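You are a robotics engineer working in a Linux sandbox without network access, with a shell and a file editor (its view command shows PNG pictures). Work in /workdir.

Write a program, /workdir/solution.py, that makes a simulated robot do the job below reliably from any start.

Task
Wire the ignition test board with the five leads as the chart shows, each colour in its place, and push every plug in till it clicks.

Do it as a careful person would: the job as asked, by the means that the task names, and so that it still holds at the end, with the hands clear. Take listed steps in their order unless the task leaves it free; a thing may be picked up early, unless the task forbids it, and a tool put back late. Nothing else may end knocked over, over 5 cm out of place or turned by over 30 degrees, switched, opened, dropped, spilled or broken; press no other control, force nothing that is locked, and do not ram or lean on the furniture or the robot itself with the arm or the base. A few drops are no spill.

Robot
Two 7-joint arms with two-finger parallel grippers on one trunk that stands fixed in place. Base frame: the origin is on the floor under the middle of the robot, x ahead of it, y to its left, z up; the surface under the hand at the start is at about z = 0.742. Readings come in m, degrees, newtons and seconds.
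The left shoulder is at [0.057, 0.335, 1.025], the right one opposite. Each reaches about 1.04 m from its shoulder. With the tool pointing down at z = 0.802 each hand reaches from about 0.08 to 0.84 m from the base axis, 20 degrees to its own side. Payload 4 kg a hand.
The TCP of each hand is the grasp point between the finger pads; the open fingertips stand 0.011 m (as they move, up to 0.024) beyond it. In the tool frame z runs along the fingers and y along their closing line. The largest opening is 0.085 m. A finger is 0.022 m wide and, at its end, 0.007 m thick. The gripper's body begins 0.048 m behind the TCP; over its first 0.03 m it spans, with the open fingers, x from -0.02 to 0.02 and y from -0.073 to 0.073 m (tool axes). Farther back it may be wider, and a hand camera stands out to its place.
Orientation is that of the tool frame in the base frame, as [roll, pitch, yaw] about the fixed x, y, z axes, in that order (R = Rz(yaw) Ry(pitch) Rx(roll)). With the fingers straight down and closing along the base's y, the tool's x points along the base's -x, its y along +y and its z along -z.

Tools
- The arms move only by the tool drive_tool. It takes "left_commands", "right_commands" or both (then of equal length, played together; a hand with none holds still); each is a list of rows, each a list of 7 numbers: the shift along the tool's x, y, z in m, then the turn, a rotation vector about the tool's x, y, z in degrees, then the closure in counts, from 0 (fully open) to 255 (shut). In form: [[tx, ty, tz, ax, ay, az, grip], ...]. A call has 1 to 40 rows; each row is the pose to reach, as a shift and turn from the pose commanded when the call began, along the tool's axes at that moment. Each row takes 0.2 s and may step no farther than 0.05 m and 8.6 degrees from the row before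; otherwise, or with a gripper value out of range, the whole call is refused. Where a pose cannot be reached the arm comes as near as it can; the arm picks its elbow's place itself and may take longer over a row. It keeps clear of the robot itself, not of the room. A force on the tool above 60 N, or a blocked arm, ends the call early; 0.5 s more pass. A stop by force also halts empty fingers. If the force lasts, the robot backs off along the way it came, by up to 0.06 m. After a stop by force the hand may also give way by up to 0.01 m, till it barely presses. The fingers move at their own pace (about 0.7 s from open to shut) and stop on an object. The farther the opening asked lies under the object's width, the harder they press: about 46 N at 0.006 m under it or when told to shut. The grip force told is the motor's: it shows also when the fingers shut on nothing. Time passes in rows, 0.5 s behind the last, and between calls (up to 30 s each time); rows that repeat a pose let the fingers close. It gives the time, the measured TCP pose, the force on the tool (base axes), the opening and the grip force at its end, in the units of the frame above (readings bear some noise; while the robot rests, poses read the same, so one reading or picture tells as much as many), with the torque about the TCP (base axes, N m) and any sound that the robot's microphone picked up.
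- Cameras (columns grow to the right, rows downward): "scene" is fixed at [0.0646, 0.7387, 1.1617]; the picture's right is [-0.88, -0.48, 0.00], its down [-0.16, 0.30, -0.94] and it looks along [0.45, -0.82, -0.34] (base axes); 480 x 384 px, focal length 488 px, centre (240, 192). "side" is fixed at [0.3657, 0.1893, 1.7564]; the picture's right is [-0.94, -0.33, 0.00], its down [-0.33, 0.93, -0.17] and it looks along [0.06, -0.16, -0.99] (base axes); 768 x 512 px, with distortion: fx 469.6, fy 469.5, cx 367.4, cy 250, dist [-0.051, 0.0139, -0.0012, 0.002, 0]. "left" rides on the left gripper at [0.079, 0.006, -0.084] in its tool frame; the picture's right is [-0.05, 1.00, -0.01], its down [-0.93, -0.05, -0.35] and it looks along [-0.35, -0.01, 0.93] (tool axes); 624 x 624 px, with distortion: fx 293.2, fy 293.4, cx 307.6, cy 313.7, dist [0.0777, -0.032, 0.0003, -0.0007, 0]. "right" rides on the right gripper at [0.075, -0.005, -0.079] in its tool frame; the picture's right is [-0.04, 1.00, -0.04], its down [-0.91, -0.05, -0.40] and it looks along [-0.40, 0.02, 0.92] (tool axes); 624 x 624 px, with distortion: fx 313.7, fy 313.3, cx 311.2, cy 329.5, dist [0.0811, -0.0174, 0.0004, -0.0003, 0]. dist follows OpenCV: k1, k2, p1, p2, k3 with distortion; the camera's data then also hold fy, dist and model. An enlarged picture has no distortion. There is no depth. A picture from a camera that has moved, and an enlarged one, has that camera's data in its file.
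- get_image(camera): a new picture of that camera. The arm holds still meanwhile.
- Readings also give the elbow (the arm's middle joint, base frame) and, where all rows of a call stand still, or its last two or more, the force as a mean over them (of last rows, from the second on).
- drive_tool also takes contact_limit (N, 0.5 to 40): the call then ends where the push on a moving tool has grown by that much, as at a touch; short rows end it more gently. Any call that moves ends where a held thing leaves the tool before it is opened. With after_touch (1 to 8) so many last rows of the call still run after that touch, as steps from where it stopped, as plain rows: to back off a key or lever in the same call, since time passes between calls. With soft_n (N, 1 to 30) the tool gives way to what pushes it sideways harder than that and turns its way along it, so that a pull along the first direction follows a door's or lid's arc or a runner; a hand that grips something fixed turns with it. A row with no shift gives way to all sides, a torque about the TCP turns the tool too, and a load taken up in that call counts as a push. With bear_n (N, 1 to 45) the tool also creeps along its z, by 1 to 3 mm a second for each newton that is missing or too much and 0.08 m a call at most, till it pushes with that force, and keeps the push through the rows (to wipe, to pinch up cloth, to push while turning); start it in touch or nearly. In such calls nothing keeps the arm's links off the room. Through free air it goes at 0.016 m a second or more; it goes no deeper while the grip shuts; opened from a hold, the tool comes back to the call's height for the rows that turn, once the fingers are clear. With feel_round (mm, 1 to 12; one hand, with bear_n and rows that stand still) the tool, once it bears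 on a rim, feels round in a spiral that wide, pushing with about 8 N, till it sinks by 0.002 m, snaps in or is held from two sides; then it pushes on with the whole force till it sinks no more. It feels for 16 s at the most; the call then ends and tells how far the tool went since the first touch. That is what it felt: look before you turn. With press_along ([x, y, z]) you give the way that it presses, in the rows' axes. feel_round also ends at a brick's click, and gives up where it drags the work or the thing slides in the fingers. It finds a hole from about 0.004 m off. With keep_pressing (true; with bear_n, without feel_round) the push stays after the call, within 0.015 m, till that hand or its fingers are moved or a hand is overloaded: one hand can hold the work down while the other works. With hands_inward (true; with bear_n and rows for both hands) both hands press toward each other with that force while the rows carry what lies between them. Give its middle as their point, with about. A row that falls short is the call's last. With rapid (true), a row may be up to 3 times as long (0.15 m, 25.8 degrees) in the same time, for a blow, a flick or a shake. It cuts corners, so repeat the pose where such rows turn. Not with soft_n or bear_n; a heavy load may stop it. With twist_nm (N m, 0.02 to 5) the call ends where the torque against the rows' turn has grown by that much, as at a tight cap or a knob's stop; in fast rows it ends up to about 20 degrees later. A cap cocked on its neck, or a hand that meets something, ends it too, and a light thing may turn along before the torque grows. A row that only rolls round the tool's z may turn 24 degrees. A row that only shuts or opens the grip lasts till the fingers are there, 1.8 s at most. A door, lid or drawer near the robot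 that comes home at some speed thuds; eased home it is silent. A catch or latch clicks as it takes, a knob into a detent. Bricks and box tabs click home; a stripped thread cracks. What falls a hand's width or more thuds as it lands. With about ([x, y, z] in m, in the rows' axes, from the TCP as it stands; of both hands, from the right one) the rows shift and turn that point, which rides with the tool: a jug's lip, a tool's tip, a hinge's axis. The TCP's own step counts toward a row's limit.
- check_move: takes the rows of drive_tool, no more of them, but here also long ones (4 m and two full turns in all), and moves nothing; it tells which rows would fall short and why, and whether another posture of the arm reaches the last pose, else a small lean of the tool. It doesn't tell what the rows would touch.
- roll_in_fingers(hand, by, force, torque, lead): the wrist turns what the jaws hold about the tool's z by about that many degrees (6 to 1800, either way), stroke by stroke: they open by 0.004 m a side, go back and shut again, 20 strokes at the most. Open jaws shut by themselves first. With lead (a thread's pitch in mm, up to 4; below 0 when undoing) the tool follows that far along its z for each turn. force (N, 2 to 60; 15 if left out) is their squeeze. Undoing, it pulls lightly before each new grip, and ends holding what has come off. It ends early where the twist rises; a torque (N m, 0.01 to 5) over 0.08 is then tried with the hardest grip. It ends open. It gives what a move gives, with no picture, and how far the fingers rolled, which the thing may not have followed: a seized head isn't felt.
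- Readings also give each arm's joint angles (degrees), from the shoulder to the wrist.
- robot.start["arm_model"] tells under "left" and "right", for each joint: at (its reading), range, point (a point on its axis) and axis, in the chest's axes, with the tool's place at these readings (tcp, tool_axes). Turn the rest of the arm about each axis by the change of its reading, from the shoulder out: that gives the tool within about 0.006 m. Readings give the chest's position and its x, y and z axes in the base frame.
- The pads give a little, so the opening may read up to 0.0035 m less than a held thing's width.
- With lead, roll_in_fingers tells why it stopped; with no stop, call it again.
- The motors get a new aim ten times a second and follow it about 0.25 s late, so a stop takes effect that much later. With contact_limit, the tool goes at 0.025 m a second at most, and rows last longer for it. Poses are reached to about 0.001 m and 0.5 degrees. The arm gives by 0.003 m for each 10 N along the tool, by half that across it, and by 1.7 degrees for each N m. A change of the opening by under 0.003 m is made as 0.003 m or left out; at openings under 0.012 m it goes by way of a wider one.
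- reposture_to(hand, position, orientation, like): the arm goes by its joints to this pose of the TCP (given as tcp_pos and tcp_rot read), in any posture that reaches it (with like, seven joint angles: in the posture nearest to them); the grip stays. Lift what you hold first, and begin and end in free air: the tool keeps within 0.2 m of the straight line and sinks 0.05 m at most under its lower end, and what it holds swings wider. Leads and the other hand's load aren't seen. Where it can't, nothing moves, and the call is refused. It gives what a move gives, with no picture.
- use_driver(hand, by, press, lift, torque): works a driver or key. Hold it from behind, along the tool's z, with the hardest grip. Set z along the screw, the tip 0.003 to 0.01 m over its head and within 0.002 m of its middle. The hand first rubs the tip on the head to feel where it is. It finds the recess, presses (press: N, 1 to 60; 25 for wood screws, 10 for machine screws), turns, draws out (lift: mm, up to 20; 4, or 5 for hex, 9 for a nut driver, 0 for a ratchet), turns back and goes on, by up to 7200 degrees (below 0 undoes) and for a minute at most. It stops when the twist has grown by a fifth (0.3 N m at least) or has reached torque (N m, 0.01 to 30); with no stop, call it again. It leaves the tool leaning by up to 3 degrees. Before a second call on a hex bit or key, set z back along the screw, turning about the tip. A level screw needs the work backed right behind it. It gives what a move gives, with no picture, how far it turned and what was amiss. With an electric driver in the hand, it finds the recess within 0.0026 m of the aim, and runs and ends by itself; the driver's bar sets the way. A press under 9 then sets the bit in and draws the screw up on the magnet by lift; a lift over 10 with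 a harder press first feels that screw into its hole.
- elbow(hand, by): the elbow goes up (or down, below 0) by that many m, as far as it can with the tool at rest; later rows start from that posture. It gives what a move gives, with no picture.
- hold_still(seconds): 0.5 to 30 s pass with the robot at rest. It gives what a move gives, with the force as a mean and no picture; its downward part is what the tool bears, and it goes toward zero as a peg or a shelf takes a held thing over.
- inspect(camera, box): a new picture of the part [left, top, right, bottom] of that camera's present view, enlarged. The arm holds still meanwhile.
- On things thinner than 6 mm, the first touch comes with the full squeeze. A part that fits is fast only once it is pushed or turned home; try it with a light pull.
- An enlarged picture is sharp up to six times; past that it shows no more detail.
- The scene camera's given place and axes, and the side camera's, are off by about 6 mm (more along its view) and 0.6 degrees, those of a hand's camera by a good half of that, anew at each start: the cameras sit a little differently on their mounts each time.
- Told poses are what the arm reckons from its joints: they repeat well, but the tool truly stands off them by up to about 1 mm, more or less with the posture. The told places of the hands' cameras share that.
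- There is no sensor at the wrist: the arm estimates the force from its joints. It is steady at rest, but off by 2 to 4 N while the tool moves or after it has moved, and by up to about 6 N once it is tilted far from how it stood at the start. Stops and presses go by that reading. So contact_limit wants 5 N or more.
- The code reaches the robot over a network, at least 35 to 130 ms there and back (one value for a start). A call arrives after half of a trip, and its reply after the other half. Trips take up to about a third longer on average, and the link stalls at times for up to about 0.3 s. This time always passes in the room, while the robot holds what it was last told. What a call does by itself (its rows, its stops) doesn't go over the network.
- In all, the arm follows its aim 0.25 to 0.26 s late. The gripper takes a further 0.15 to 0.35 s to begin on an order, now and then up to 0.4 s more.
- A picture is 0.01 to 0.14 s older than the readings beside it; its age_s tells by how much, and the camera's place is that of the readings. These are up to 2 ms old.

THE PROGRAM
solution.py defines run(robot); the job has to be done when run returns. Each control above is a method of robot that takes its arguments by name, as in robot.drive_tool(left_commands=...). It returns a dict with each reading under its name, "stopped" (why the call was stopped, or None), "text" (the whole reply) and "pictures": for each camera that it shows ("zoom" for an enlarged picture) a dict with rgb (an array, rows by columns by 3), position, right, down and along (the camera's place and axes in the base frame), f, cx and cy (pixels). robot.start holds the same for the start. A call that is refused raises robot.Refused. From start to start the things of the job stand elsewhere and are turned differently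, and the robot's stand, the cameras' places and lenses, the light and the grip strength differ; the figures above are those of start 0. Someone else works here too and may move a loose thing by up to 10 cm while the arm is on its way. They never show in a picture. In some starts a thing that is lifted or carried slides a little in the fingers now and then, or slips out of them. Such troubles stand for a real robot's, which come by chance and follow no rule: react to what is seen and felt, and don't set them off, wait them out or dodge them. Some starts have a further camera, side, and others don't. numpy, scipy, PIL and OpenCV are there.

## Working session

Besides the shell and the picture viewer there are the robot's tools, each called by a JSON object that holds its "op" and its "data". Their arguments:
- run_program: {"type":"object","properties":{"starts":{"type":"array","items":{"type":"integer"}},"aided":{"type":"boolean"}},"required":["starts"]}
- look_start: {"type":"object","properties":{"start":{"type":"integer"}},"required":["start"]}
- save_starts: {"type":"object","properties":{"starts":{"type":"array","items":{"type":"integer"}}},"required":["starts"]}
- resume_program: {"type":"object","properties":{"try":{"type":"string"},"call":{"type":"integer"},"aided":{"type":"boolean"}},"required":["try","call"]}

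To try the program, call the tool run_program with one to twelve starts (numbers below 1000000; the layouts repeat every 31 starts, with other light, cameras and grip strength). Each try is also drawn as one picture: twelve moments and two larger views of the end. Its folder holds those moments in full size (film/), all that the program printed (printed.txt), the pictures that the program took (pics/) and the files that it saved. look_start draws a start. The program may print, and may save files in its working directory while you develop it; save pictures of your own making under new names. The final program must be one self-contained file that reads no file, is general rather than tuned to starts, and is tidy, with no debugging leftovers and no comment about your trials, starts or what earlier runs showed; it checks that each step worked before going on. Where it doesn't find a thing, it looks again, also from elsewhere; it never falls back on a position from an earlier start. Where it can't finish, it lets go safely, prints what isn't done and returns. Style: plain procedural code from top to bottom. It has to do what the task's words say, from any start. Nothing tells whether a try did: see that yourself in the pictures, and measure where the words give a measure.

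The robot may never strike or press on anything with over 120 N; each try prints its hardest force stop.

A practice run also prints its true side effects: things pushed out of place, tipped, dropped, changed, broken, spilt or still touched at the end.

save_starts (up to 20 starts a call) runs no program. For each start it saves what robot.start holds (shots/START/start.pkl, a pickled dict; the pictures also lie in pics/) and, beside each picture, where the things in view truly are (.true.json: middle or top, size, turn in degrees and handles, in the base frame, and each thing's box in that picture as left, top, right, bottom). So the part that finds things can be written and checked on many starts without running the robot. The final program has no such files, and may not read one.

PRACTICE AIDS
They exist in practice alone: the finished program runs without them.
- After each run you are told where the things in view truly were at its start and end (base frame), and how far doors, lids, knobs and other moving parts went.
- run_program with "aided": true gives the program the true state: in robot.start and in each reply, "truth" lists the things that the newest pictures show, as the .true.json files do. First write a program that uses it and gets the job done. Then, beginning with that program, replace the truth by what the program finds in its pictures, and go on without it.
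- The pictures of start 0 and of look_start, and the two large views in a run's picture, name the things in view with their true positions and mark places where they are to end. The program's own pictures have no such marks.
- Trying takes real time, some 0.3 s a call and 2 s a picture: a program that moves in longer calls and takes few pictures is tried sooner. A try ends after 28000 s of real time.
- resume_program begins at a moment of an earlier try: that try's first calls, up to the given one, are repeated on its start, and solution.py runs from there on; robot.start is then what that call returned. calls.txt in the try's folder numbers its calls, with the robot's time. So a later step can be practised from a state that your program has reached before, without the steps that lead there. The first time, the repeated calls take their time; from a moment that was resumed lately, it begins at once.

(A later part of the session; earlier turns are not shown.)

```bash
cd /workdir && cat src/30_board.py src/40_leads.py
```

```text
# ---------------------------------------------------------------- the board and its chart
# A board is [x, y, z, yaw, size]: the foot of its middle socket, and the way plugs go in.

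def from_board(board, local):
    """Base frame point of (into the board, to the left, up from the table)."""
    return board[:3] + np.asarray(local, float) @ frame(board[3]).T


def to_board(board, points):
    return (np.asarray(points) - board[:3]) @ frame(board[3])


def socket_points(board):
    return from_board(board, board[4] * np.array([[0, along, SOCKET_HEIGHT] for along in SOCKETS]))


def find_holes(view):
    """Pixels of small dark ovals that stand alone on a plain, pale ground."""
    grey = cv2.GaussianBlur(view["rgb"].astype(np.float32).mean(2), (0, 0), 0.7)
    ground = cv2.morphologyEx(grey, cv2.MORPH_CLOSE, np.ones((61, 61), np.uint8))
    count, labels, stats, centres = cv2.connectedComponentsWithStats(
        (grey < 0.55 * ground).astype(np.uint8))
    circle = np.array([heading(a)[:2] for a in range(0, 360, 12)])
    holes = []
    for label in range(1, count):
        x, y, wide, high, area = stats[label]
        if area < 6 or max(wide, high) > 58 or area < 0.5 * wide * high:
            continue
        rows, columns = np.nonzero(labels[y:y + high, x:x + wide] == label)
        spread, axes = np.linalg.eigh(np.cov(columns, rows) + np.eye(2) / 12)
        radii = 2 * np.sqrt(spread)
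        if radii[1] > 2.6 * radii[0] or area < 0.8 * np.pi * radii.prod():
            continue
        ring = np.vstack([centres[label] + circle * (radii * k + 2) @ axes.T for k in (1.4, 1.8)])
        around = pick_pixels(grey, ring, 0)
        pale = np.median(around)
        if around.min() < 0.8 * pale or pale < 0.7 * ground[y, x]:
            continue
        patch = np.s_[max(y - 2, 0):y + high + 2, max(x - 2, 0):x + wide + 2]
        weight = np.clip((0.75 - grey[patch] / pale) / 0.35, 0, 1)
        if weight.max() > 0.5:
            row, column = ndimage.center_of_mass(weight)
            holes.append([column + patch[1].start, row + patch[0].start])
    return np.reshape(holes, (-1, 2))


def match_row(views, height, sockets, sizes):
    """Find the spacing of these sockets among the holes seen from one place, taken at a given height."""
    found = [(view, pixel) for view in views for pixel in find_holes(view)]
    least = max(0.6 * len(sockets), min(len(sockets), 4) - 0.6)
    if len(found) < least:
        return None
    spots = np.array([on_plane(view, pixel, height * UP, UP)[0, :2] for view, pixel in found])
    tree, best = cKDTree(spots), (least, None)
    for first, second in zip(sockets, sockets[len(sockets) // 2:]):
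        steps = (spots[:, None] - spots[None]) / (SOCKETS[first] - SOCKETS[second])
        size = np.linalg.norm(steps, axis=2)
        for i, j in zip(*np.nonzero((size > sizes[0]) & (size < sizes[1]) & (steps[..., 1] > 0.5 * size))):
            middle = spots[j] - SOCKETS[second] * steps[i, j]
            miss = tree.query(middle + SOCKETS[sockets, None] * steps[i, j])[0]
            score = np.clip(1 - (miss / 0.006) ** 2, 0, 1).sum()
            if score > best[0]:
                best = score, np.r_[middle, height - SOCKET_HEIGHT * size[i, j], yaw_of(steps[i, j]) - 90, size[i, j]]
    return best[1]


def match_holes(view, board, within):
    """The (view, pixel, socket) of each hole that lies where the board has a socket."""
    holes = find_holes(view)
    if not len(holes):
        return []
    spots = on_plane(view, holes, board[:3], heading(board[3]))
    miss, nearest = cKDTree(spots).query(socket_points(board))
    return [(view, holes[nearest[k]], k) for k in np.nonzero(miss < within)[0]]


def hole_errors(board, sightings):
    """By how many millimetres each sighting misses its socket."""
    points = socket_points(board)
    return np.concatenate([(project(view, points[k]) - pixel) * 1000 / pixels_per_metre(view, points[k])
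                           for view, pixel, k in sightings])


def fit_board(board, sightings, spread):
    """The board that fits the sightings; spread is how far each of its numbers may be off."""
    fit = least_squares(lambda change: np.r_[hole_errors(board + change * spread, sightings) / 0.15, change],
                        np.zeros(5), loss="soft_l1", f_scale=3)
    return board + fit.x * spread


def survey(job):
    """Look for the row of free sockets from one place after another. Yields (board, views)."""
    free = [socket for socket in range(len(SOCKETS)) if socket not in job["seated"]]
    height, sizes = ROUGH_TABLE_Z + SOCKET_HEIGHT, (0.75, 1.3)
    if "board" in job:
        height, sizes = socket_points(job["board"])[0, 2], job["board"][4] * np.array([0.98, 1.02])
    for x, y, z, yaw in ((0.38, 0.06, 0.22, 0), (0.46, -0.08, 0.24, 0), (0.46, 0.25, 0.24, 0),
                         (0.40, 0.10, 0.28, -20)):
        for hand, side in SIDES.items():
            rest(job, OTHER[hand])
            job["grip"][hand] = 0
            if travel(job, hand, (np.array([x, y * side, ROUGH_TABLE_Z + z]), tool_axes(yaw * side, 28))):
                views = [look(job, hand, [left, 190, left + 240, 430]) for left in (0, 192, 384)]
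                board = match_row(views, height, free, sizes)
                if board is not None:
                    yield board, views


def measure_board(job, board, views):
    """Measure a roughly known board by seeing its sockets from many sides. False if they don't fit."""
    spread = np.array([0.03, 0.03, 0.01, 3, 0.05])
    if "board" in job:
        board, spread[[2, 4]] = np.r_[board[:2], job["table"], board[3], job["board"][4]], 0
    sightings = [seen for view in views for seen in match_holes(view, board, 0.008)]
    for hand in sorted(SIDES, key=lambda hand: is_at(job, hand, rest_pose(hand))):
        rest(job, OTHER[hand])
        job["grip"][hand] = 0
        arrived = False
        for tilt, back, left, height in ((15, 0.12, 0.06, 0.16), (-5, 0.04, 0.12, 0.16), (15, 0.09, 0.19, 0.09)):
            left = 0.015 + left * SIDES[hand]
            pose = within_reach(job, hand, (from_board(board, [-back, left, height]), tool_axes(board[3], tilt)))
            arrived = move(job, hand, [pose]) if arrived else travel(job, hand, pose)
            views.append(look_at(job, hand, from_board(board, [0, left, SOCKET_HEIGHT]), 0.11))
            sightings += match_holes(views[-1], board, 0.014)
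            board = fit_board(board, sightings, spread) if sightings else board
    sightings = [seen for view in views for seen in match_holes(view, board, 0.004) if seen[2] not in job["seated"]]
    if (len({id(view) for view, _, _ in sightings}) < (2 if "board" in job else 4)
            or len({socket for _, _, socket in sightings}) < 0.65 * (len(SOCKETS) - len(job["seated"]))):
        return False
    board = fit_board(board, sightings, spread)
    log('board', board, 'err', hole_errors(board, sightings).std(), len(sightings))  #DEV
    if hole_errors(board, sightings).std() > 1.2:
        return False
    job["board"], job["table"] = board, board[2]
    return True


def find_board(job):
    """Look for the board where it last stood, then all over the table."""
    job["board_in_doubt"] = False
    if "board" in job and measure_board(job, job["board"], []):
        return True
    return any(measure_board(job, board, views) for board, views in survey(job))


def chart_dots(view):
    """The chart's row of terminals in a picture, as pixels from the board's left to its right."""
    bright = cv2.GaussianBlur(view["rgb"].max(2).astype(np.float32), (0, 0), 0.7)
    paper = cv2.morphologyEx(bright, cv2.MORPH_CLOSE, np.ones((41, 41), np.uint8))
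    dark = cv2.morphologyEx((bright < 0.42 * paper).astype(np.uint8), cv2.MORPH_OPEN, disc(7))
    _, _, stats, dots = cv2.connectedComponentsWithStats(dark)
    wide, high, area = stats[:, 2:].T
    keep = (area > 0.6 * wide * high) & (np.maximum(wide, high) < np.minimum(1.7 * np.minimum(wide, high), 35))
    dots, area = dots[keep], area[keep]
    for i in range(len(dots)):
        for j in np.nonzero(dots[:, 0] > dots[i, 0] + 150)[0]:
            along = (dots[j] - dots[i]) / np.linalg.norm(dots[j] - dots[i])
            in_row = np.abs((dots - dots[i]) @ [-along[1], along[0]]) < 3
            in_row &= np.abs(np.log(area / np.sqrt(area[i] * area[j]))) < 0.6
            if in_row.sum() == len(SOCKETS):
                return dots[in_row][np.argsort(-dots[in_row, 0])], np.sqrt(area[in_row].mean() / np.pi)
    return None, 0


def read_chart(job):
    """The two sockets of each colour, from the lines that leave the chart's terminals."""
    board = job["board"]
    hand = "left" if board[1] > 0 else "right"
    rest(job, OTHER[hand])
    for back, left, radius in ((0.02, 0.04, 0.24), (0.05, 0.0, 0.32), (0.0, 0.09, 0.27)):
        pose = from_board(board, [-back, left, 0.31]), tool_axes(board[3], 40)
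        if not travel(job, hand, within_reach(job, hand, pose)):
            continue
        view = look_at(job, hand, from_board(board, [0.23, left, 0.16]), radius)
        dots, size = chart_dots(view)
        if dots is None:
            continue
        along = (dots[0] - dots[-1]) / np.linalg.norm(dots[0] - dots[-1])
        below = np.array([along[1], -along[0]])
        patch = np.array([a * along + b * below for a in np.linspace(-1.6, 1.6, 25) for b in (1.8, 2.3, 2.8)])
        ends = {colour: [] for colour in COLOURS}
        for socket, dot in enumerate(dots):
            rgb = np.stack([pick_pixels(view["rgb"][..., k], dot + size * patch, 0) for k in range(3)], -1)
            paper = np.median(rgb[np.argsort(rgb.min(1))[-20:]], axis=0) + 1
            hue, saturation, value = cv2.cvtColor((rgb / paper).astype(np.float32)[None], cv2.COLOR_RGB2HSV)[0].T
            line = (saturation > 0.45) & (value > 0.35)
            if line.sum() >= 6:
                ends[COLOURS[np.bincount(nearest_colour(hue[line])).argmax()]].append(socket)
        if all(len(sockets) == 2 for sockets in ends.values()):
            return ends
    return None


# ---------------------------------------------------------------- seeing the leads
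# A plug is {"colour": index, "pose": [x, y, z, yaw, pitch, roll]}: its body's middle and the
# way its pin points. In a view's labels, values under 0 are no lead:

TABLE, ELSE, UNSEEN = -1, -2, -3


def tint(rgb):
    red, green, blue = np.moveaxis(np.log(rgb + 8), -1, 0)
    return np.stack([red - green, blue - (red + green) / 2], -1)


def label_colours(job, view):
    """Sort the pixels into the leads' colours; the warm ones are told from the wood beside them."""
    board = job["board"]
    rgb = view["smooth"] = cv2.GaussianBlur(view["rgb"].astype(np.float32), (0, 0), 0.8)
    hue, saturation, value = np.moveaxis(cv2.cvtColor(rgb, cv2.COLOR_RGB2HSV), -1, 0)
    view["hue"], view["chroma"] = hue, saturation * value
    tcp, axes = view["tool"]
    reach = np.interp(view["opening"], [0.03, 0.085], [FINGERTIP, 0.012]) + 0.002
    tips = [[PAD_HALF, side * (view["opening"] / 2 + PAD_THICK), reach] for side in (-1, 1)]
    view["finger_row"] = project(view, tcp + tips @ axes.T)[:, 1].min()

    rows, columns = np.mgrid[4:rgb.shape[0]:8, 4:rgb.shape[1]:8].reshape(2, -1)
    spots = to_board(board, on_plane(view, np.c_[columns, rows], board[:3], UP))
    wood = ((rows < view["finger_row"]) & (np.abs(spots[:, 0] + 0.17) < 0.16) & (np.abs(spots[:, 1]) < 0.42)
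            & (np.abs(wrap(hue[rows, columns] - 45)) < 55) & (saturation[rows, columns] > 0.1))
    if wood.sum() > 150:
        job["wood"] = np.median(rgb[rows[wood], columns[wood]], axis=0)
    wood = job["wood"]
    unlike = np.linalg.norm(tint(rgb) - tint(wood), axis=-1)
    warm = (unlike > 0.3) & (saturation > max(1.08 - wood.min() / wood.max(), 0.45))
    bright = value / wood.max()
    angle = wrap(hue)
    masks = [warm & (angle > -25) & (angle < 14.5) & (bright > 0.45),
             warm & (angle >= 14.5) & (angle < 36) & (bright > 1.05),
             warm & (angle >= 36) & (angle < 72) & (bright > 1.05),
             (hue > 97) & (hue < 165) & (saturation > 0.33) & (unlike > 0.3) & (bright > 0.35),
             (hue > 200) & (hue < 250) & (saturation > 0.45) & (bright > 0.45)]
    labels = np.where((unlike < 0.25) & (bright > 0.4), TABLE, ELSE).astype(np.int8)
    cord = 2 * CORD_RADIUS * view["focal"][0] / (1.3 * (view["position"][2] - board[2]))
    for colour, mask in enumerate(masks):
        labels[cv2.morphologyEx(mask.astype(np.uint8), cv2.MORPH_OPEN, disc(min(cord / 3, 5))) > 0] = colour
    view["labels"] = labels
    return view


def labels_at(view, points):
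    pixels = project(view, points)
    return np.where(pixels[..., 1] < view["finger_row"], pick_pixels(view["labels"], pixels, UNSEEN), UNSEEN)


def table_grid(board, low, high, cell):
    """Points on the table between two corners of the board's frame."""
    x, y = np.mgrid[low[0]:high[0]:cell, low[1]:high[1]:cell]
    return from_board(board, np.stack([x, y, 0 * x], -1))


def plug_stencil():
    """Points (mm) on and around a plug seen from above, and what its colour there counts."""
    groups = [(range(-11, 12, 2), (-4, 0, 4), 1.0), ((-15, -18, -21), (-2.3, 2.3), 0.25),
              ((-25, -28, -31), (0,), 0.15), (range(-12, 13, 4), (-10, 10), -0.35),
              ((17, 20, 23, 26), (-3, 0, 3), -0.4), ((-19, -23, -27), (-7, 7), -0.25)]
    return np.array([[x, y, weight / len(xs) / len(ys)] for xs, ys, weight in groups for x in xs for y in ys])


def spot_plugs(job, views, colours, low, high):
    """Likely plugs in a part of the table, the likeliest first."""
    board, stencil = job["board"], plug_stencil()
    grid = table_grid(board, low, high, 0.001)
    yaws = np.arange(0, 360, 7.5)
    offsets = np.array([stencil[:, :2] @ frame(yaw)[:2, :2].T * board[4] for yaw in yaws])
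    offsets = np.rint(offsets).astype(int)
    found = []
    for height in (0.006, 0.011, 0.017, 0.023, 0.030, 0.038):
        seen = np.array([labels_at(view, grid + height * board[4] * UP) for view in views])
        covered = ((seen >= 0) | (seen == UNSEEN)).all(0) & (seen >= 0).any(0)
        looks = np.maximum((seen != UNSEEN).sum(0), 1)
        for colour in colours:
            share = np.pad(covered * (0.3 + 0.7 * np.sqrt((seen == colour).sum(0) / looks)), 40)
            thick = cv2.blur(share, (9, 9))
            cells = 2 * np.argwhere(thick[::2, ::2] > 0.66)[:1500]
            if not len(cells):
                continue
            where = cells[:, None, None] + offsets
            scores = share[where[..., 0], where[..., 1]] @ stencil[:, 2]
            for cell, score in zip(cells - 40, scores):
                point = grid[tuple(cell)] + height * board[4] * UP
                found.append({"colour": colour, "score": score.max() - 2 * height,
                              "pose": np.r_[point, wrap(yaws[score.argmax()] + board[3]), 0, 0]})
    plugs = []
    for plug in sorted(found, key=lambda plug: -plug["score"]):
        if plug["score"] > 0.6 and not any(overlap(plug, other) for other in plugs):
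            plugs.append(plug)
    return plugs


def in_plug(pose, points):
    return (points - pose[:3]) @ frame(*pose[3:])


def from_plug(pose, local):
    return pose[:3] + np.asarray(local) @ frame(*pose[3:]).T


def overlap(plug, other):
    along, across, _ = np.abs((plug["pose"][:3] - other["pose"][:3]) @ frame(other["pose"][3]))
    return plug["colour"] == other["colour"] and along < 0.027 and across < 0.009


def plug_parts(size):
    """Body, tail and pin, each as the corners of a convex shape."""
    def ring(x, radius):
        return [[x, *(radius * heading(a)[:2])] for a in range(0, 360, 20)]

    octant = np.array([heading(a, b) for a in (0, 30, 60, 90) for b in (0, 30, 60)] + [UP])
    core = np.array([BODY_HALF, BODY_RADIUS, BODY_RADIUS]) - BODY_ROUND
    body = np.vstack([(core + BODY_ROUND * octant) * [a, b, c]
                      for a in (-1, 1) for b in (-1, 1) for c in (-1, 1)])
    tail = ring(-BODY_HALF, TAIL_RADII[0]) + ring(-BODY_HALF - TAIL_LENGTH, TAIL_RADII[1])
    end = BODY_HALF + PIN_LENGTH
    pin = ring(BODY_HALF, PIN_RADIUS) + ring(end - 0.002, PIN_RADIUS) + ring(end, PIN_RADIUS / 2)
    return [size * np.array(part) for part in (body, tail, pin)]


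def outline(view, pose, parts):
    """Points of the plug's outline in a view: (in the plug's frame, outward way, on the pin)."""
    hulls = []
    for part in parts:
        pixels = project(view, from_plug(pose, part)).astype(np.float32)
        order = cv2.convexHull(pixels, returnPoints=False)[:, 0]
        hulls.append((pixels[np.r_[order, order[0]]], part[np.r_[order, order[0]]]))
    millimetre = pixels_per_metre(view, pose[:3]) / 1000
    found = []
    for number, (pixels, points) in enumerate(hulls):
        sides = np.diff(pixels, axis=0)
        run = np.r_[0, np.cumsum(np.linalg.norm(sides, axis=1) + 1e-6)]
        for at in np.arange(0, run[-1], millimetre * (0.5 if number == 2 else 1)):
            k = np.searchsorted(run, at, "right") - 1
            share = (at - run[k]) / (run[k + 1] - run[k])
            pixel = (pixels[k] + share * sides[k]).tolist()
            if all(cv2.pointPolygonTest(hull[0], pixel, True) < -0.7 * millimetre
                   for other, hull in enumerate(hulls) if other != number):
                outward = np.array([sides[k, 1], -sides[k, 0]]) / (run[k + 1] - run[k])
                found.append([*(points[k] + share * (points[k + 1] - points[k])), *outward, number == 2])
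    found = np.reshape(found, (-1, 6))
    return found[:, :3], found[:, 3:5], found[:, 5] > 0


def colour_strength(view, colour):
    """How strongly each pixel shows a lead's colour."""
    if ("strength", colour) not in view:
        own = view["labels"] == colour
        middle = HUES[COLOURS[colour]]
        middle += np.median(wrap(view["hue"][own] - middle)) if own.any() else 0
        wide = 18 if colour < 3 else 55
        gate = np.clip(2 - 2 * np.abs(wrap(view["hue"] - middle)) / wide, 0, 1)
        level = np.median(view["chroma"][own]) if own.any() else 100
        view["strength", colour] = (view["chroma"] * gate / level).astype(np.float32)
    return view["strength", colour]


def behind_pads(view, points):
    """Which points a finger of the view's own hand hides or touches."""
    tcp, axes = view["tool"]
    eye, points = (view["position"] - tcp) @ axes, (points - tcp) @ axes
    way = points + np.linspace(0, 0.4, 25)[:, None, None] * (eye - points)
    return ((np.abs(way[..., 0]) < PAD_HALF + 0.001) & (way[..., 2] < FINGERTIP + 0.001)
            & (np.abs(way[..., 1]) > view["opening"] / 2 - 0.0015)).any(0)


def find_edges(view, plug, parts, within):
    """For points of the outline, the edge in the picture near each: (points, pixels, outward)."""
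    points, outward, on_pin = outline(view, plug["pose"], parts)
    shown = ~behind_pads(view, from_plug(plug["pose"], points))
    points, outward, on_pin = points[shown], outward[shown], on_pin[shown]
    if not len(points):
        return points, outward, outward, 0
    pixels = project(view, from_plug(plug["pose"], points))
    span = max(within * pixels_per_metre(view, plug["pose"][:3]), 2.5)
    steps = np.arange(-span - 1.5, span + 1.6, 0.25)
    where = (pixels[:, None] + steps[:, None] * outward[:, None]).astype(np.float32)
    strength = cv2.remap(colour_strength(view, plug["colour"]), where, None, cv2.INTER_LINEAR,
                         borderMode=cv2.BORDER_REPLICATE)
    rgb = cv2.remap(view["smooth"], where, None, cv2.INTER_LINEAR, borderMode=cv2.BORDER_REPLICATE)
    look_of = np.dstack([tint(rgb) * 2.5, np.log(rgb.mean(-1) + 8) * 0.5])
    fall = np.where(on_pin[:, None], np.linalg.norm(look_of[:, :-12] - look_of[:, 12:], axis=-1),
                    strength[:, :-12] - strength[:, 12:])
    steps = steps[6:-6]
    best = (fall * (1 - 0.5 * (steps / span) ** 2)).argmax(1)
    good = (fall[np.arange(len(best)), best] > 0.12) & (best > 0) & (best < len(steps) - 1)
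    edges = pixels + steps[best][:, None] * outward
    return points[good], edges[good], outward[good], len(points)


def fit_plug(job, views, plug, doubts, searches=(0.004, 0.0025, 0.0012, 0.0007), with_pin=True):
    """Fit the plug's outline to the pictures. doubts(pose) weighs what is known beforehand.

    The result's "support" is the share of the outline that lies on an edge.
    """
    parts = plug_parts(job["board"][4])[:3 if with_pin else 2]
    plug = dict(plug, support=0.0)
    for within in searches:
        edges = [(view, *find_edges(view, plug, parts, within)) for view in views]

        def misses(pose):
            return np.concatenate([((project(view, from_plug(pose, points)) - pixels) * outward).sum(1)
                                   / pixels_per_metre(view, pose[:3]) for view, points, pixels, outward, _ in edges])

        def errors(pose):
            miss = misses(pose) / (within / 4)
            return np.r_[np.sign(miss) * np.sqrt(np.log1p(miss ** 2)), doubts(pose)]

        if sum(len(edge[1]) for edge in edges) < 12:
            return dict(plug, support=0.0)
        plug["pose"] = least_squares(errors, plug["pose"], x_scale=[0.001] * 3 + [3, 3, 10], max_nfev=15).x
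        plug["support"] = (np.abs(misses(plug["pose"])) < 0.0004).sum() / sum(edge[4] for edge in edges)
    return plug


def fit_lying_plug(job, views, plug):
    """Fit a plug on the table, trying both ways round."""
    def doubts(pose):
        return [(pose[2] - plug["pose"][2]) / 0.004, pose[4] / 6, pose[5] / 6]

    fits = [fit_plug(job, views, dict(plug, pose=plug["pose"] + [0, 0, 0, turn, 0, 0]), doubts)
            for turn in (0, 180)]
    best = max(fits, key=lambda fit: fit["support"])
    best["pose"][3] = wrap(best["pose"][3])
    return best


def lead_beads(job, views, low, high, cell):
    """The leads in a part of the table as balls: rows of x, y, z, radius, colour."""
    board = job["board"]
    heights = np.r_[CORD_RADIUS * board[4]:0.062:1.5 * cell]
    grid = table_grid(board, low, high, cell)
    best = np.zeros((len(COLOURS), *grid.shape[:2], 3))
    for view in views:
        view["depth"] = sum(cv2.distanceTransform((view["labels"] == colour).astype(np.uint8), cv2.DIST_L2, 5)
                            for colour in range(len(COLOURS)))
    for height in heights:
        cells = np.argwhere(labels_at(views[0], grid + height * UP) != TABLE)
        points = grid[tuple(cells.T)] + height * UP
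        seen = np.array([labels_at(view, points) for view in views])
        keep = ((seen >= 0) | (seen == UNSEEN)).all(0) & (seen >= 0).any(0)
        cells, points, seen = cells[keep], points[keep], seen[:, keep]
        room = np.array([pick_pixels(view["depth"], project(view, points), 0)
                         * ((points - view["position"]) @ view["axes"][2]) / view["focal"][0] for view in views])
        for colour in range(len(COLOURS)):
            count = (seen == colour).sum(0)
            radius = np.minimum(np.where(seen == colour, room, 1).min(0), height + 0.001)
            score = radius * (0.6 + 0.4 * count / len(views)) * (1 - 4 * height)
            better = (count >= (2 if height > 0.007 else 1)) & (score > best[(colour, *cells.T, 0)])
            better &= count + (seen == UNSEEN).sum(0) >= 2
            best[(colour, *cells[better].T)] = np.c_[score, 0 * score + height, radius][better]
    beads = []
    for colour, layer in enumerate(best):
        score = layer[..., 0]
        ridge = (layer[..., 2] > 0.0009) & (score >= 0.8 * ndimage.maximum_filter(score, 3))
        beads.append(np.c_[grid[ridge] + layer[ridge, 1:2] * UP, layer[ridge, 2], np.full(ridge.sum(), colour)])
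    return np.vstack(beads)


def trace_cord(beads, plug):
    """Follow a plug's cord from its body on: the points, and how far along each lies."""
    own = beads[beads[:, 4] == plug["colour"], :3]
    path = list(from_plug(plug["pose"], [[-0.015, 0, 0], [-0.019, 0, 0], [-0.023, 0, 0]]))
    while len(path) < 80 and len(own):
        ahead, aside, up = ((own - path[-1]) @ frame(yaw_of(path[-1] - path[-3]))).T
        cost = np.where((ahead > 0.0035) & (ahead < 0.026) & (np.abs(aside) < 0.0015 + 0.5 * ahead),
                        ahead + 2.5 * np.abs(aside) + 0.2 * np.abs(up), np.inf)
        if np.isinf(cost.min()):
            break
        near = own[np.linalg.norm(own[:, :2] - own[cost.argmin(), :2], axis=1) < 0.0025]
        path.append(np.r_[near[:, :2].mean(0), np.median(near[:, 2])])
    path = np.array(path)
    path[:, 2] = ndimage.median_filter(path[:, 2], 5, mode="nearest")
    return path, 0.015 + np.r_[0, np.cumsum(np.linalg.norm(np.diff(path[:, :2], axis=0), axis=1))]


def overview(job, shift=(0, 0)):
    """Both cameras look down on the table before the board."""
    board = job["board"]
    for hand in sorted(SIDES, key=lambda hand: job["aim"][hand][0][2]):
        job["grip"][hand] = 0
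        point = from_board(board, [shift[0] - 0.17, shift[1] + 0.025 + 0.17 * SIDES[hand], 0.29])
        travel(job, hand, within_reach(job, hand, (point, tool_axes(board[3], 6))))
    views = [label_colours(job, look(job, hand)) for hand in SIDES]
    low, high = (-0.42, -0.44), (0.0, 0.50)
    plugs, beads = spot_plugs(job, views, range(len(COLOURS)), low, high), lead_beads(job, views, low, high, 0.0015)
    for plug in plugs:
        plug["score"] += 4 * min(trace_cord(beads, plug)[1][-1], 0.1)
    job["scene"] = {"views": views, "plugs": plugs, "beads": beads}


def close_look(job, hand, point):
    """Three near pictures of a point; they also renew the scene's beads round it."""
    board, scene = job["board"], job["scene"]
    rest(job, OTHER[hand])
    job["grip"][hand] = 0
    views = []
    for back, left, tilt in ((0.04, 0.11, 0), (0.04, -0.11, 0), (0.17, 0.0, 8)):
        axes = tool_axes(board[3], tilt)
        tcp = point + frame(board[3]) @ [-back, left * SIDES[hand], 0] - axes @ job["camera"][hand]["mount"][0]
        pose = within_reach(job, hand, (np.r_[max(tcp[0], 0.27), tcp[1], board[2] + 0.21], axes))
        if not (views and move(job, hand, [pose])):
            travel(job, hand, pose)
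        views.append(label_colours(job, look_at(job, hand, point, 0.10)))
    spot = to_board(board, point)[:2]
    far = np.abs(to_board(board, scene["beads"][:, :3])[:, :2] - spot).max(1) > 0.075
    scene["beads"] = np.vstack([scene["beads"][far],
                                lead_beads(job, views, spot - 0.075, np.minimum(spot + 0.075, [0, 9]), 0.0008)])
    return views


def measure_plug(job, hand, plug):
    """The plug as it is seen from near, or None if it isn't there."""
    middle = plug["pose"][:3]
    views = close_look(job, hand, middle - 0.015 * heading(plug["pose"][3]))
    spot = to_board(job["board"], middle)[:2]
    near = [other for other in spot_plugs(job, views, [plug["colour"]], spot - 0.06, spot + 0.06)
            if np.linalg.norm(other["pose"][:2] - middle[:2]) < 0.03 and not is_seated(job, other)]
    fits = [fit_lying_plug(job, views, other) for other in near[:3]]
    log('close', [(f['pose'], round(float(f['score']), 2), round(float(f['support']), 2)) for f in fits])  #DEV
    fits = [fit for fit in fits if fit["support"] > 0.35 and not is_seated(job, fit)]
    return max(fits, key=lambda fit: fit["support"] - 20 * np.linalg.norm(fit["pose"][:2] - middle[:2]), default=None)


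def is_seated(job, plug):
    """Whether this is one of the plugs that have been pushed home."""
    into, left, up = to_board(job["board"], plug["pose"][:3])
    return any(colour == plug["colour"] and abs(left - SOCKETS[socket] * job["board"][4]) < 0.01
               and into + 0.5 * up > -0.018 for socket, colour in job["seated"].items())
```

```bash
cd /workdir && cat src/50_grip.py
```

```text
# ---------------------------------------------------------------- gripping

def hand_at(pose, opening=0.026):
    """Points on the outside of a hand in this pose."""
    boxes = [((-0.011, 0.011), opening / 2 + 0.015, (-0.02, 0.024)),
             ((-0.018, 0.018), opening / 2 + 0.035, (-0.04, -0.02)), ((-0.020, 0.020), 0.068, (-0.09, -0.05)),
             ((-0.039, 0.039), 0.04, (-0.25, -0.10)), ((-0.056, -0.03), 0.018, (-0.125, -0.083)),
             ((0.06, 0.105), 0.028, (-0.12, -0.075)), ((0.04, 0.088), 0.048, (-0.17, -0.143))]
    grid = np.mgrid[0:1:3j, -1:1:5j, 0:1:4j].reshape(3, -1).T
    points = [grid * [xs[1] - xs[0], half, zs[1] - zs[0]] + [xs[0], 0, zs[0]] for xs, half, zs in boxes]
    return pose[0] + np.vstack(points) @ pose[1].T


def board_clearance(job, points, boxes=BOARD_BOXES):
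    points, boxes = to_board(job["board"], points)[:, None], boxes * job["board"][4]
    return np.maximum(boxes[:, 0] - points, points - boxes[:, 1]).max(2).min()


def can_turn_to(job, hand, point, yaw):
    inward = -SIDES[hand] * yaw_of(point - job["shoulder"][hand])
    return -172 < SIDES[hand] * yaw < 140 - 0.7 * inward


def clash(beads, tip, axes, opening, margin):
    """How much lead lies in the way of fingers that come down to tip and close."""
    x, y, z = ((beads[:, :3] - tip) @ axes).T
    radius = beads[:, 3]
    outer = opening / 2 + np.where(z - radius < -0.006, 2 * PAD_THICK, PAD_THICK)
    depth = np.min([PAD_HALF + margin - np.abs(x), outer + margin - np.abs(y), 0.0003 - z], axis=0) + radius
    beside = np.abs(y) > opening / 2 + PAD_THICK
    return (np.clip(depth / 0.0015, 0, 1) * np.where(beside & (radius < 0.003), 0.05, 1)).sum()


def beads_around(job, plug, beads):
    """The beads near a plug that are neither it nor the beginning of its cord."""
    size = job["board"][4]
    along, left, up = in_plug(plug["pose"] * [1, 1, 1, 1, 1, 0], beads[:, :3]).T
    behind = np.maximum(-along - (BODY_HALF + TAIL_LENGTH) * size, 0)
    own = ((beads[:, 4] == plug["colour"]) & (along < BODY_HALF * size + 0.003) & (behind < 0.015)
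           & (np.abs(left) < BODY_RADIUS * size + 0.0008) & (np.abs(up) < 0.025))
    return beads[~own & (np.hypot(along, left) < 0.06)]


def insertion_pose(job, socket, tilt):
    """About where the hand is when it has pushed a plug home."""
    axes = tool_axes(job["board"][3], tilt)
    return socket_points(job["board"])[socket] - 0.012 * heading(job["board"][3]) - FINGERTIP * axes[:, 2], axes


def can_push(job, hand, socket, tilt):
    """Whether this hand reaches a socket and leaves the other hand room to hold the board."""
    return (SOCKETS[socket] * SIDES[hand] > -0.125
            and stretch(job, hand, insertion_pose(job, socket, tilt)) < WRIST_REACH - 0.022)


def pusher_for(job, socket):
    return min(SIDES, key=lambda hand: stretch(job, hand, insertion_pose(job, socket, 9))
               - can_push(job, hand, socket, 24))


def plan_grip(job, hand, plug, beads, socket=None, margin=0.0012):
    """The best grip on a plug's body, fit for that socket if one is given."""
    table, size = job["board"][2], job["board"][4]
    middle, (yaw, pitch, roll) = plug["pose"][:3], plug["pose"][3:]
    if not can_turn_to(job, hand, middle, yaw):
        return None
    beads = beads_around(job, plug, beads)
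    width = 2 * size * (BODY_ROUND + (BODY_RADIUS - BODY_ROUND) * np.abs(heading(roll)).sum())
    best = None
    for lean, lean_cost in ((9, 0), (6, 0.4), (16, 0.6), (24, 1.5)):
        tilt = float(np.clip(lean + pitch, -20, 35))
        axes = tool_axes(yaw, tilt)
        if socket is not None and not (5 < tilt - pitch < 30 and can_push(job, hand, socket, tilt - pitch)):
            continue
        corner = PAD_HALF * abs(np.sin(np.radians(tilt)))
        for back, back_cost in ((0.003, 0), (0.007, 0.6), (0.011, 1.6)):
            centre = middle + (BODY_HALF * size - PAD_HALF - back) * heading(yaw, pitch)
            pose = centre - (FINGERTIP - 0.004) * axes[:, 2], axes
            if stretch(job, hand, pose) > WRIST_REACH - 0.012 or board_clearance(job, hand_at(pose)) < 0.002:
                continue
            deepest = min(centre[2] - table - corner - 0.0008, 0.006)
            for depth in {deepest, min(deepest, 0.003), min(deepest, centre[2] - table - corner - 0.0042 * size)}:
                if depth < -0.0003:
                    continue
                for gap, shift in ((0.006, 0), (0.004, 0), (0.002, 0), (0.004, 0.0022), (0.004, -0.0022)):
                    tip = centre - depth * UP + shift * axes[:, 1]
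                    blocked = clash(beads, tip, axes, width + 2 * gap, margin)
                    cost = (lean_cost + back_cost + 0.7 * blocked + 150 * (0.006 - gap + abs(shift))
                            + 500 * max(0.0028 - depth, 0) - 20 * depth - 30 * abs(shift))
                    if best is None or cost < best["cost"]:
                        best = {"cost": cost, "blocked": blocked, "tip": tip, "axes": axes, "shift": shift,
                                "opening": width + 2 * gap, "depth": depth, "tilt": tilt, "yaw": yaw}
    return best


def plan_cord_grip(job, hand, plug, beads, near=None, from_far_end=False):
    """The best grip on a plug's cord, close to the plug (or to the cord's far end)."""
    table = job["board"][2]
    cord, run = trace_cord(beads, plug)
    if from_far_end:
        cord, run = cord[::-1], 0.04 + run[-1] - run[::-1]
    best = None
    for ahead in run[(run > 0.027) & (run < min(0.19, run[-1] - 0.008))]:
        piece = cord[np.abs(run - ahead) < 0.012]
        middle = piece.mean(0)
        if near is not None and np.linalg.norm(middle[:2] - near[:2]) > 0.05:
            continue
        others = beads[np.linalg.norm(beads[:, :2] - middle[:2], axis=1) < 0.04]
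        apart = cKDTree(cord[np.abs(run - ahead) < 0.025, :2]).query(others[:, :2])[0]
        others = others[(others[:, 4] != plug["colour"]) | (apart > 0.0045)]
        for turn in (0, 180):
            yaw = wrap(yaw_of(piece[0] - piece[-1]) + turn)
            axes = tool_axes(yaw, 0)
            low = np.r_[middle[:2], max(piece[:, 2].min() - 0.006, table - 0.0004)]
            pose = low + FINGERTIP * UP, axes
            if (not can_turn_to(job, hand, low, yaw) or stretch(job, hand, pose) > WRIST_REACH - 0.012
                    or board_clearance(job, hand_at(pose)) < 0.004):
                continue
            for opening, shift in ((0.017, 0), (0.013, 0), (0.013, 0.003), (0.013, -0.003)):
                tip = low + shift * axes[:, 1]
                blocked = clash(others, tip, axes, opening, 0.001) + 9 * (shift != 0 and ahead < 0.037)
                cost = 0.7 * blocked + 25 * ahead + turn / 180 + 80 * (0.017 - opening + abs(shift))
                if best is None or cost < best["cost"]:
                    best = {"cost": cost, "blocked": blocked, "tip": tip, "axes": axes, "opening": opening,
                            "ahead": ahead, "turn": turn, "hand": hand}
    return best


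def feel_table(job, hand):
    """Touch a free spot of the table, to know the height of the fingertips."""
    spot = free_spot(job, from_board(job["board"], [-0.13, 0.12 * SIDES[hand], 0]), [hand])
    axes = tool_axes(job["board"][3], 0)
    job["grip"][hand] = closure(0.014)
    rest(job, OTHER[hand])
    if not travel(job, hand, (spot + (FINGERTIP + 0.008) * UP, axes)):
        return
    if not drive(job, hand, [(spot + (FINGERTIP - 0.006) * UP, axes)], 0.0007, contact_limit=5):
        offset = pose_of(job, hand)[0][2] - spot[2] - FINGERTIP
        log('touch', hand, spot, offset, force_of(job, hand))  #DEV
        if abs(offset) < 0.003:
            job["tip_offset"][hand] = offset
    move(job, hand, [(spot + (FINGERTIP + 0.05) * UP, axes)])


def rate_spots(job, views, wish, hands, ignored=TABLE):
    """Points of the table before the board, and how crowded, far from the wished one or out of reach each is."""
    grid = table_grid(job["board"], (-0.28, -0.34), (-0.04, 0.40), 0.002)
    seen = np.array([labels_at(view, grid + 0.002 * UP) for view in views])
    seen[seen == ignored] = TABLE
    bare = cv2.morphologyEx((seen == TABLE).any(0).astype(np.uint8), cv2.MORPH_CLOSE, disc(3)) > (seen >= 0).any(0)
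    room = ndimage.distance_transform_edt(np.pad(bare, 1))[21:-21, 21:-21].ravel() * 0.002
    spots = grid[20:-20, 20:-20].reshape(-1, 3)
    cost = np.linalg.norm(spots - wish, axis=1) - np.interp(room, [0, 0.025, 0.04], [0, 0.25, 0.32])
    for hand in hands:
        cost += 20 * np.maximum(np.linalg.norm((spots - job["shoulder"][hand])[:, :2], axis=1) - 0.68, 0)
    return spots, cost


def free_spot(job, wish, hands, other_end=None):
    """A roomy point of the table, near the wished one and in reach of the hands and the lead."""
    spots, cost = rate_spots(job, job["scene"]["views"], wish, hands)
    if other_end is not None:
        cost += 10 * np.maximum(np.linalg.norm(spots - other_end, axis=1) - 0.25, 0)
    return spots[cost.argmin()]


def hover(job, hand, grip):
    """Bring the open fingers over a grip."""
    job["grip"][hand] = closure(grip["opening"])
    return travel(job, hand, (grip["tip"] - (FINGERTIP + 0.05) * grip["axes"][:, 2], grip["axes"]))


def close_on(job, hand, grip):
    """Come down along the fingers and shut them: the width held, or None if the way was barred."""
    axes = grip["axes"]
    point = grip["tip"] - FINGERTIP * axes[:, 2] + job["tip_offset"][hand] * UP
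    if drive(job, hand, [(point - 0.014 * axes[:, 2], axes)], 0.005, contact_limit=7):
        trim(job, hand, point - 0.014 * axes[:, 2], np.zeros(3), 0.0008)
        aim = job["aim"][hand][0] + 0.014 * axes[:, 2]
        if drive(job, hand, [(aim, axes)], 0.002, contact_limit=6):
            trim(job, hand, point, np.zeros(3), 0.0008)
    short = (point - pose_of(job, hand)[0]) @ axes[:, 2]
    log('down', (pose_of(job, hand)[0] - point) @ axes * 1000, force_of(job, hand))  #DEV
    return set_opening(job, hand, 0) if short < 0.0025 else None


def let_go(job, hand, opening=0.022):
    """Open the fingers a little and draw them back along their length."""
    set_opening(job, hand, max(opening, job["reading"][hand + "_width"] + 0.004))
    point, axes = job["aim"][hand]
    drive(job, hand, [within_reach(job, hand, (point - 0.06 * axes[:, 2], axes))], 0.015)


def holds_body(job, hand):
    return abs(job["reading"][hand + "_width"] - 2 * BODY_RADIUS * job["board"][4]) < 0.0016


def fit_held(job, view, held, slide=0.0, turn=0.0, with_pin=True):
    """Fit the plug in the fingers, beginning from where it was, slid and turned so much."""
    tcp, axes = view["tool"]
    middle = held["middle"] + [slide, 0, 0]
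    turned = axes @ Rotation.from_euler("y", turn, degrees=True).as_matrix() @ held["axes"]
    yaw, down, roll = Rotation.from_matrix(turned).as_euler("ZYX", degrees=True)

    def doubts(pose):
        return np.r_[((pose[:3] - tcp) @ axes - middle) / [0.002, 0.001, 0.001],
                     turn_between(turned, frame(*pose[3:])) / [0.3, 4, 0.3]]

    plug = {"colour": held["colour"], "pose": np.r_[tcp + axes @ middle, yaw, -down, roll]}
    plug = fit_plug(job, [view], plug, doubts, (0.003, 0.0015, 0.001, 0.0005), with_pin)
    pin = from_plug(plug["pose"], [(BODY_HALF + PIN_LENGTH) * job["board"][4], 0, 0])
    return {"colour": held["colour"], "middle": (plug["pose"][:3] - tcp) @ axes, "pin": (pin - tcp) @ axes,
            "axes": axes.T @ frame(*plug["pose"][3:]), "support": plug["support"]}


def held_plug(job, hand, held):
    """Measure how the plug sits in the fingers: its middle, pin's end and axes in the tool frame."""
    if not holds_body(job, hand):
        return None
    tcp, axes = pose_of(job, hand)
    view = label_colours(job, look_at(job, hand, tcp + axes @ held["middle"], 0.032))
    best = {"support": 0.0}
    for slide, turn in ((0, 0), (0.004, 0), (-0.004, 0), (0, 14), (0, -14), (0.008, 0), (0, 28), (0, -28)):
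        best = max(fit_held(job, view, held, slide, turn), best, key=lambda fit: fit["support"])
        if best["support"] > 0.7:
            break
    log('held', best['middle'] * 1000, 'lean', lean_of(best), 'was', held['middle'] * 1000, lean_of(held), 'support', best['support'])  #DEV
    return best if best["support"] > 0.5 else None


def lean_of(held):
    """The hand's tilt that makes the held plug level."""
    return np.degrees(np.arctan2(held["axes"][2, 0], -held["axes"][0, 0]))


def laying_tilt(held):
    return np.clip(lean_of(held), -10, 25)


def pick_up(job, hand, plug, grip):
    """Grip a plug's body and lift it: how it sits in the fingers, or None with the hand empty."""
    if not hover(job, hand, grip):
        return None
    view = label_colours(job, look_at(job, hand, plug["pose"][:3], 0.045))
    seen = fit_plug(job, [view], plug, lambda pose: (pose - plug["pose"]) / [0.001, 0.001, 0.0001, 2, 0.3, 0.3])
    shift = (seen["pose"][:3] - plug["pose"][:3]) @ grip["axes"]
    log('again', shift * 1000, seen['pose'][3] - plug['pose'][3], seen['support'])  #DEV
    if seen["support"] < 0.3 or np.linalg.norm(shift) > 0.004:
        return None
    width = close_on(job, hand, dict(grip, tip=grip["tip"] + shift[1] * grip["axes"][:, 1]))
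    log('width', width)  #DEV
    if width is None or not holds_body(job, hand):
        let_go(job, hand, grip["opening"])
        return None
    tcp, axes = pose_of(job, hand)
    middle = (plug["pose"][:3] + job["tip_offset"][hand] * UP - tcp) @ axes * [1, 0, 1]
    held = {"colour": plug["colour"], "middle": middle, "axes": axes.T @ frame(grip["yaw"], plug["pose"][4])}
    held["pin"] = middle + (BODY_HALF + PIN_LENGTH) * job["board"][4] * held["axes"][:, 0]

    # A pin that lies under a cord is first drawn straight back.
    along, left, up = in_plug(plug["pose"] * [1, 1, 1, 1, 1, 0], job["scene"]["beads"][:, :3]).T
    covered = ((along > 0.016) & (along < 0.032) & (np.abs(left) < 0.005) & (up > 0)).sum() > 2
    point = job["aim"][hand][0]
    if covered:
        point = point - 0.022 * heading(grip["yaw"])
        drive(job, hand, [(point, grip["axes"])], 0.003, contact_limit=8)
    drive(job, hand, [(point - 0.025 * grip["axes"][:, 2], grip["axes"])], 0.005, contact_limit=10)
    return held


def carry(job, hand, goal, other_end, slack=0.28, lowest=0.07):
    """Take a lead's end to a pose, high enough for its cord to clear the others. False if it pulls."""
    board = job["board"]
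    begin, begin_axes = job["aim"][hand]
    for top in (min(0.03 + 1.3 * np.linalg.norm((goal[0] - begin)[:2]), 0.22), 0):
        way = []
        for part in np.linspace(0, 1, 6):
            local = to_board(board, begin + part * (goal[0] - begin))
            local[0] = min(local[0], -0.10)
            apart = 0.2 if other_end is None else np.linalg.norm((from_board(board, local) - other_end)[:2])
            local[2] = FINGERTIP + max(min(np.sqrt(max(slack ** 2 - apart ** 2, 0)), top), lowest)
            way.append(within_reach(job, hand, (from_board(board, local), axes_between(begin_axes, goal[1], part))))
        if can_follow(job, hand, way + [goal]):
            break
    return move(job, hand, way + [goal], 0.02, contact_limit=8)


def hanging_pose(job, hand, foot, height, trail):
    """The pose from which a lead, trailing the fingers so far, hangs down on a point of the table."""
    yaw = np.clip(yaw_of(foot - job["shoulder"][hand]), -50, 50)
    axes = tool_axes(yaw, 45)
    return foot + trail * heading(yaw) + height * UP - FINGERTIP * axes[:, 2], axes


def lift_out(job, hand, height, trail):
    """Draw the held lead up, out from under the others, till it hangs free. False if it catches."""
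    point, axes = job["aim"][hand]
    into, left, _ = to_board(job["board"], point)
    top = hanging_pose(job, hand, from_board(job["board"], [np.clip(into, -0.15, -0.09), left, 0]), height, trail)
    low = point + 0.1 * UP
    way = [within_reach(job, hand, (low + part * (top[0] - low), axes_between(axes, top[1], part)))
           for part in np.linspace(0, 1, 5)]
    return move(job, hand, way, 0.02, contact_limit=9)


def lay_out(job, hand, colour, goal, socket, ahead=0.0, turn=0):
    """Lift a loose lead clear and come down to a pose so that its far plug ends ready for a socket.

    That plug lands first, on a free spot; the cord is then drawn away from the board and laid in a bow.
    """
    board = job["board"]
    length, trail = HANGING_LENGTH * board[4] - ahead, -0.06 if turn else 0.045
    if not lift_out(job, hand, length + 0.055, trail):
        return False
    end = to_board(board, goal[0] + FINGERTIP * goal[1][:, 2])
    view = label_colours(job, look_at(job, hand, from_board(board, [-0.14, end[1], 0]), 0.29))
    wish = from_board(board, [-0.11, SOCKETS[socket] * board[4], 0])
    spots, cost = rate_spots(job, [view], wish, {hand, pusher_for(job, socket)}, colour)
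    into, left, _ = to_board(board, spots).T
    apart = np.abs(left - end[1])
    cost += 20 * (np.abs(into - np.clip(into, -0.17, -0.10)) + np.abs(apart - np.clip(apart, 0.08, 0.24)))
    into, left = into[cost.argmin()], left[cost.argmin()]
    log('layout', into, left, cost.min())  #DEV
    top = within_reach(job, hand, hanging_pose(job, hand, from_board(board, [into + 0.055, left, 0]), length + 0.055, trail))
    depth = max((length - into - abs(left - end[1])) / 2, 0.12)
    corners = np.array([to_board(board, top[0] + FINGERTIP * top[1][:, 2])[:2], [-depth, left], [-depth, end[1]], end[:2]])
    run = np.r_[0, np.cumsum(np.linalg.norm(np.diff(corners, axis=0), axis=1))]
    way = []
    for corner, part in zip(corners, run / run[-1]):
        axes = axes_between(top[1], goal[1], min(1.5 * part, 1))
        tip = from_board(board, [*corner, length + part * (end[2] - length)])
        way.append(within_reach(job, hand, (tip - FINGERTIP * axes[:, 2], axes)))
    return move(job, hand, [top] * 4 + way + [goal], 0.02, contact_limit=9)


def lay_down(job, hand, wish, hands, other_end, ahead=0.0, turn=0, tilt=0.0):
    """Lay a plug on a free spot, pointing to the board, and let go. It is held ahead of the fingers so far."""
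    board = job["board"]
    spot = free_spot(job, wish, hands, other_end)

    def awkwardness(yaw):
        fingers = spot - ahead * heading(yaw)
        apart = 0 if other_end is None else np.linalg.norm(fingers - other_end)
        return (abs(yaw - board[3]) / 60 + 60 * max(-0.24 - to_board(board, fingers)[0], 0)
                + 60 * max(apart + ahead - 0.28, 0) + 9 * (not can_turn_to(job, hand, fingers, wrap(yaw + turn))))

    yaw = min(board[3] + np.arange(-75, 76, 15), key=awkwardness)
    axes = tool_axes(wrap(yaw + turn), tilt)
    above = within_reach(job, hand, (spot - 0.4 * ahead * heading(yaw) + (FINGERTIP + 0.04 + ahead) * UP, axes))
    down = spot - ahead * heading(yaw) + (FINGERTIP + 0.006) * UP
    log('lay', to_board(board, spot), yaw)  #DEV
    if not carry(job, hand, above, other_end, 0.28 - ahead, 0.04 + ahead):
        point, axes = job["aim"][hand]
        into, left, _ = to_board(board, point)
        down = from_board(board, [np.clip(into, -0.28, -0.09), left, FINGERTIP + 0.008])
    drive(job, hand, [within_reach(job, hand, (down, axes))], 0.008, contact_limit=7)
    let_go(job, hand)


def spread_out(job, hand, colour, socket, ahead=0.0, turn=0, tilt=0.0):
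    """Lay a whole lead anew, on top of the others, and let go."""
    wish = from_board(job["board"], [-0.12, SOCKETS[socket] + 0.12 * SIDES[hand], 0])
    spot = free_spot(job, wish, [hand]) - min(ahead, 0.06) * heading(job["board"][3])
    axes = tool_axes(job["board"][3], tilt)
    if lay_out(job, hand, colour, (spot + (FINGERTIP + 0.04) * UP, axes), socket, ahead, turn):
        drive(job, hand, [(spot + (FINGERTIP + 0.006) * UP, axes)], 0.008, contact_limit=7)
        let_go(job, hand)
    else:
        lay_down(job, hand, job["aim"][hand][0], [hand], None, ahead, turn, tilt)


def draw_clear(job, plug, socket, other_end, from_far_end=False):
    """Lift a lead by its cord, near a plug, and lay it so that a plug can be gripped."""
    grips = [plan_cord_grip(job, hand, plug, job["scene"]["beads"], None, from_far_end) for hand in SIDES]
    grip = min(filter(None, grips), default=None,
               key=lambda grip: grip["cost"] + 4 * np.linalg.norm(grip["tip"] - job["shoulder"][grip["hand"]]))
    if grip is None:
        return
    hand = grip["hand"]
    close_look(job, hand, grip["tip"])
    grip = plan_cord_grip(job, hand, plug, job["scene"]["beads"], grip["tip"], from_far_end) or grip
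    log('cord grip', {a: b for a, b in grip.items() if a != 'axes'})  #DEV
    if not hover(job, hand, grip):
        return
    width = close_on(job, hand, grip)
    log('cord width', width)  #DEV
    if width is None or width > 0.0145:
        let_go(job, hand, grip["opening"])
        return
    if other_end is None:
        spread_out(job, hand, plug["colour"], socket, grip["ahead"], grip["turn"])
    else:
        lay_down(job, hand, grip["tip"], {hand, pusher_for(job, socket)}, other_end, grip["ahead"], grip["turn"])
```

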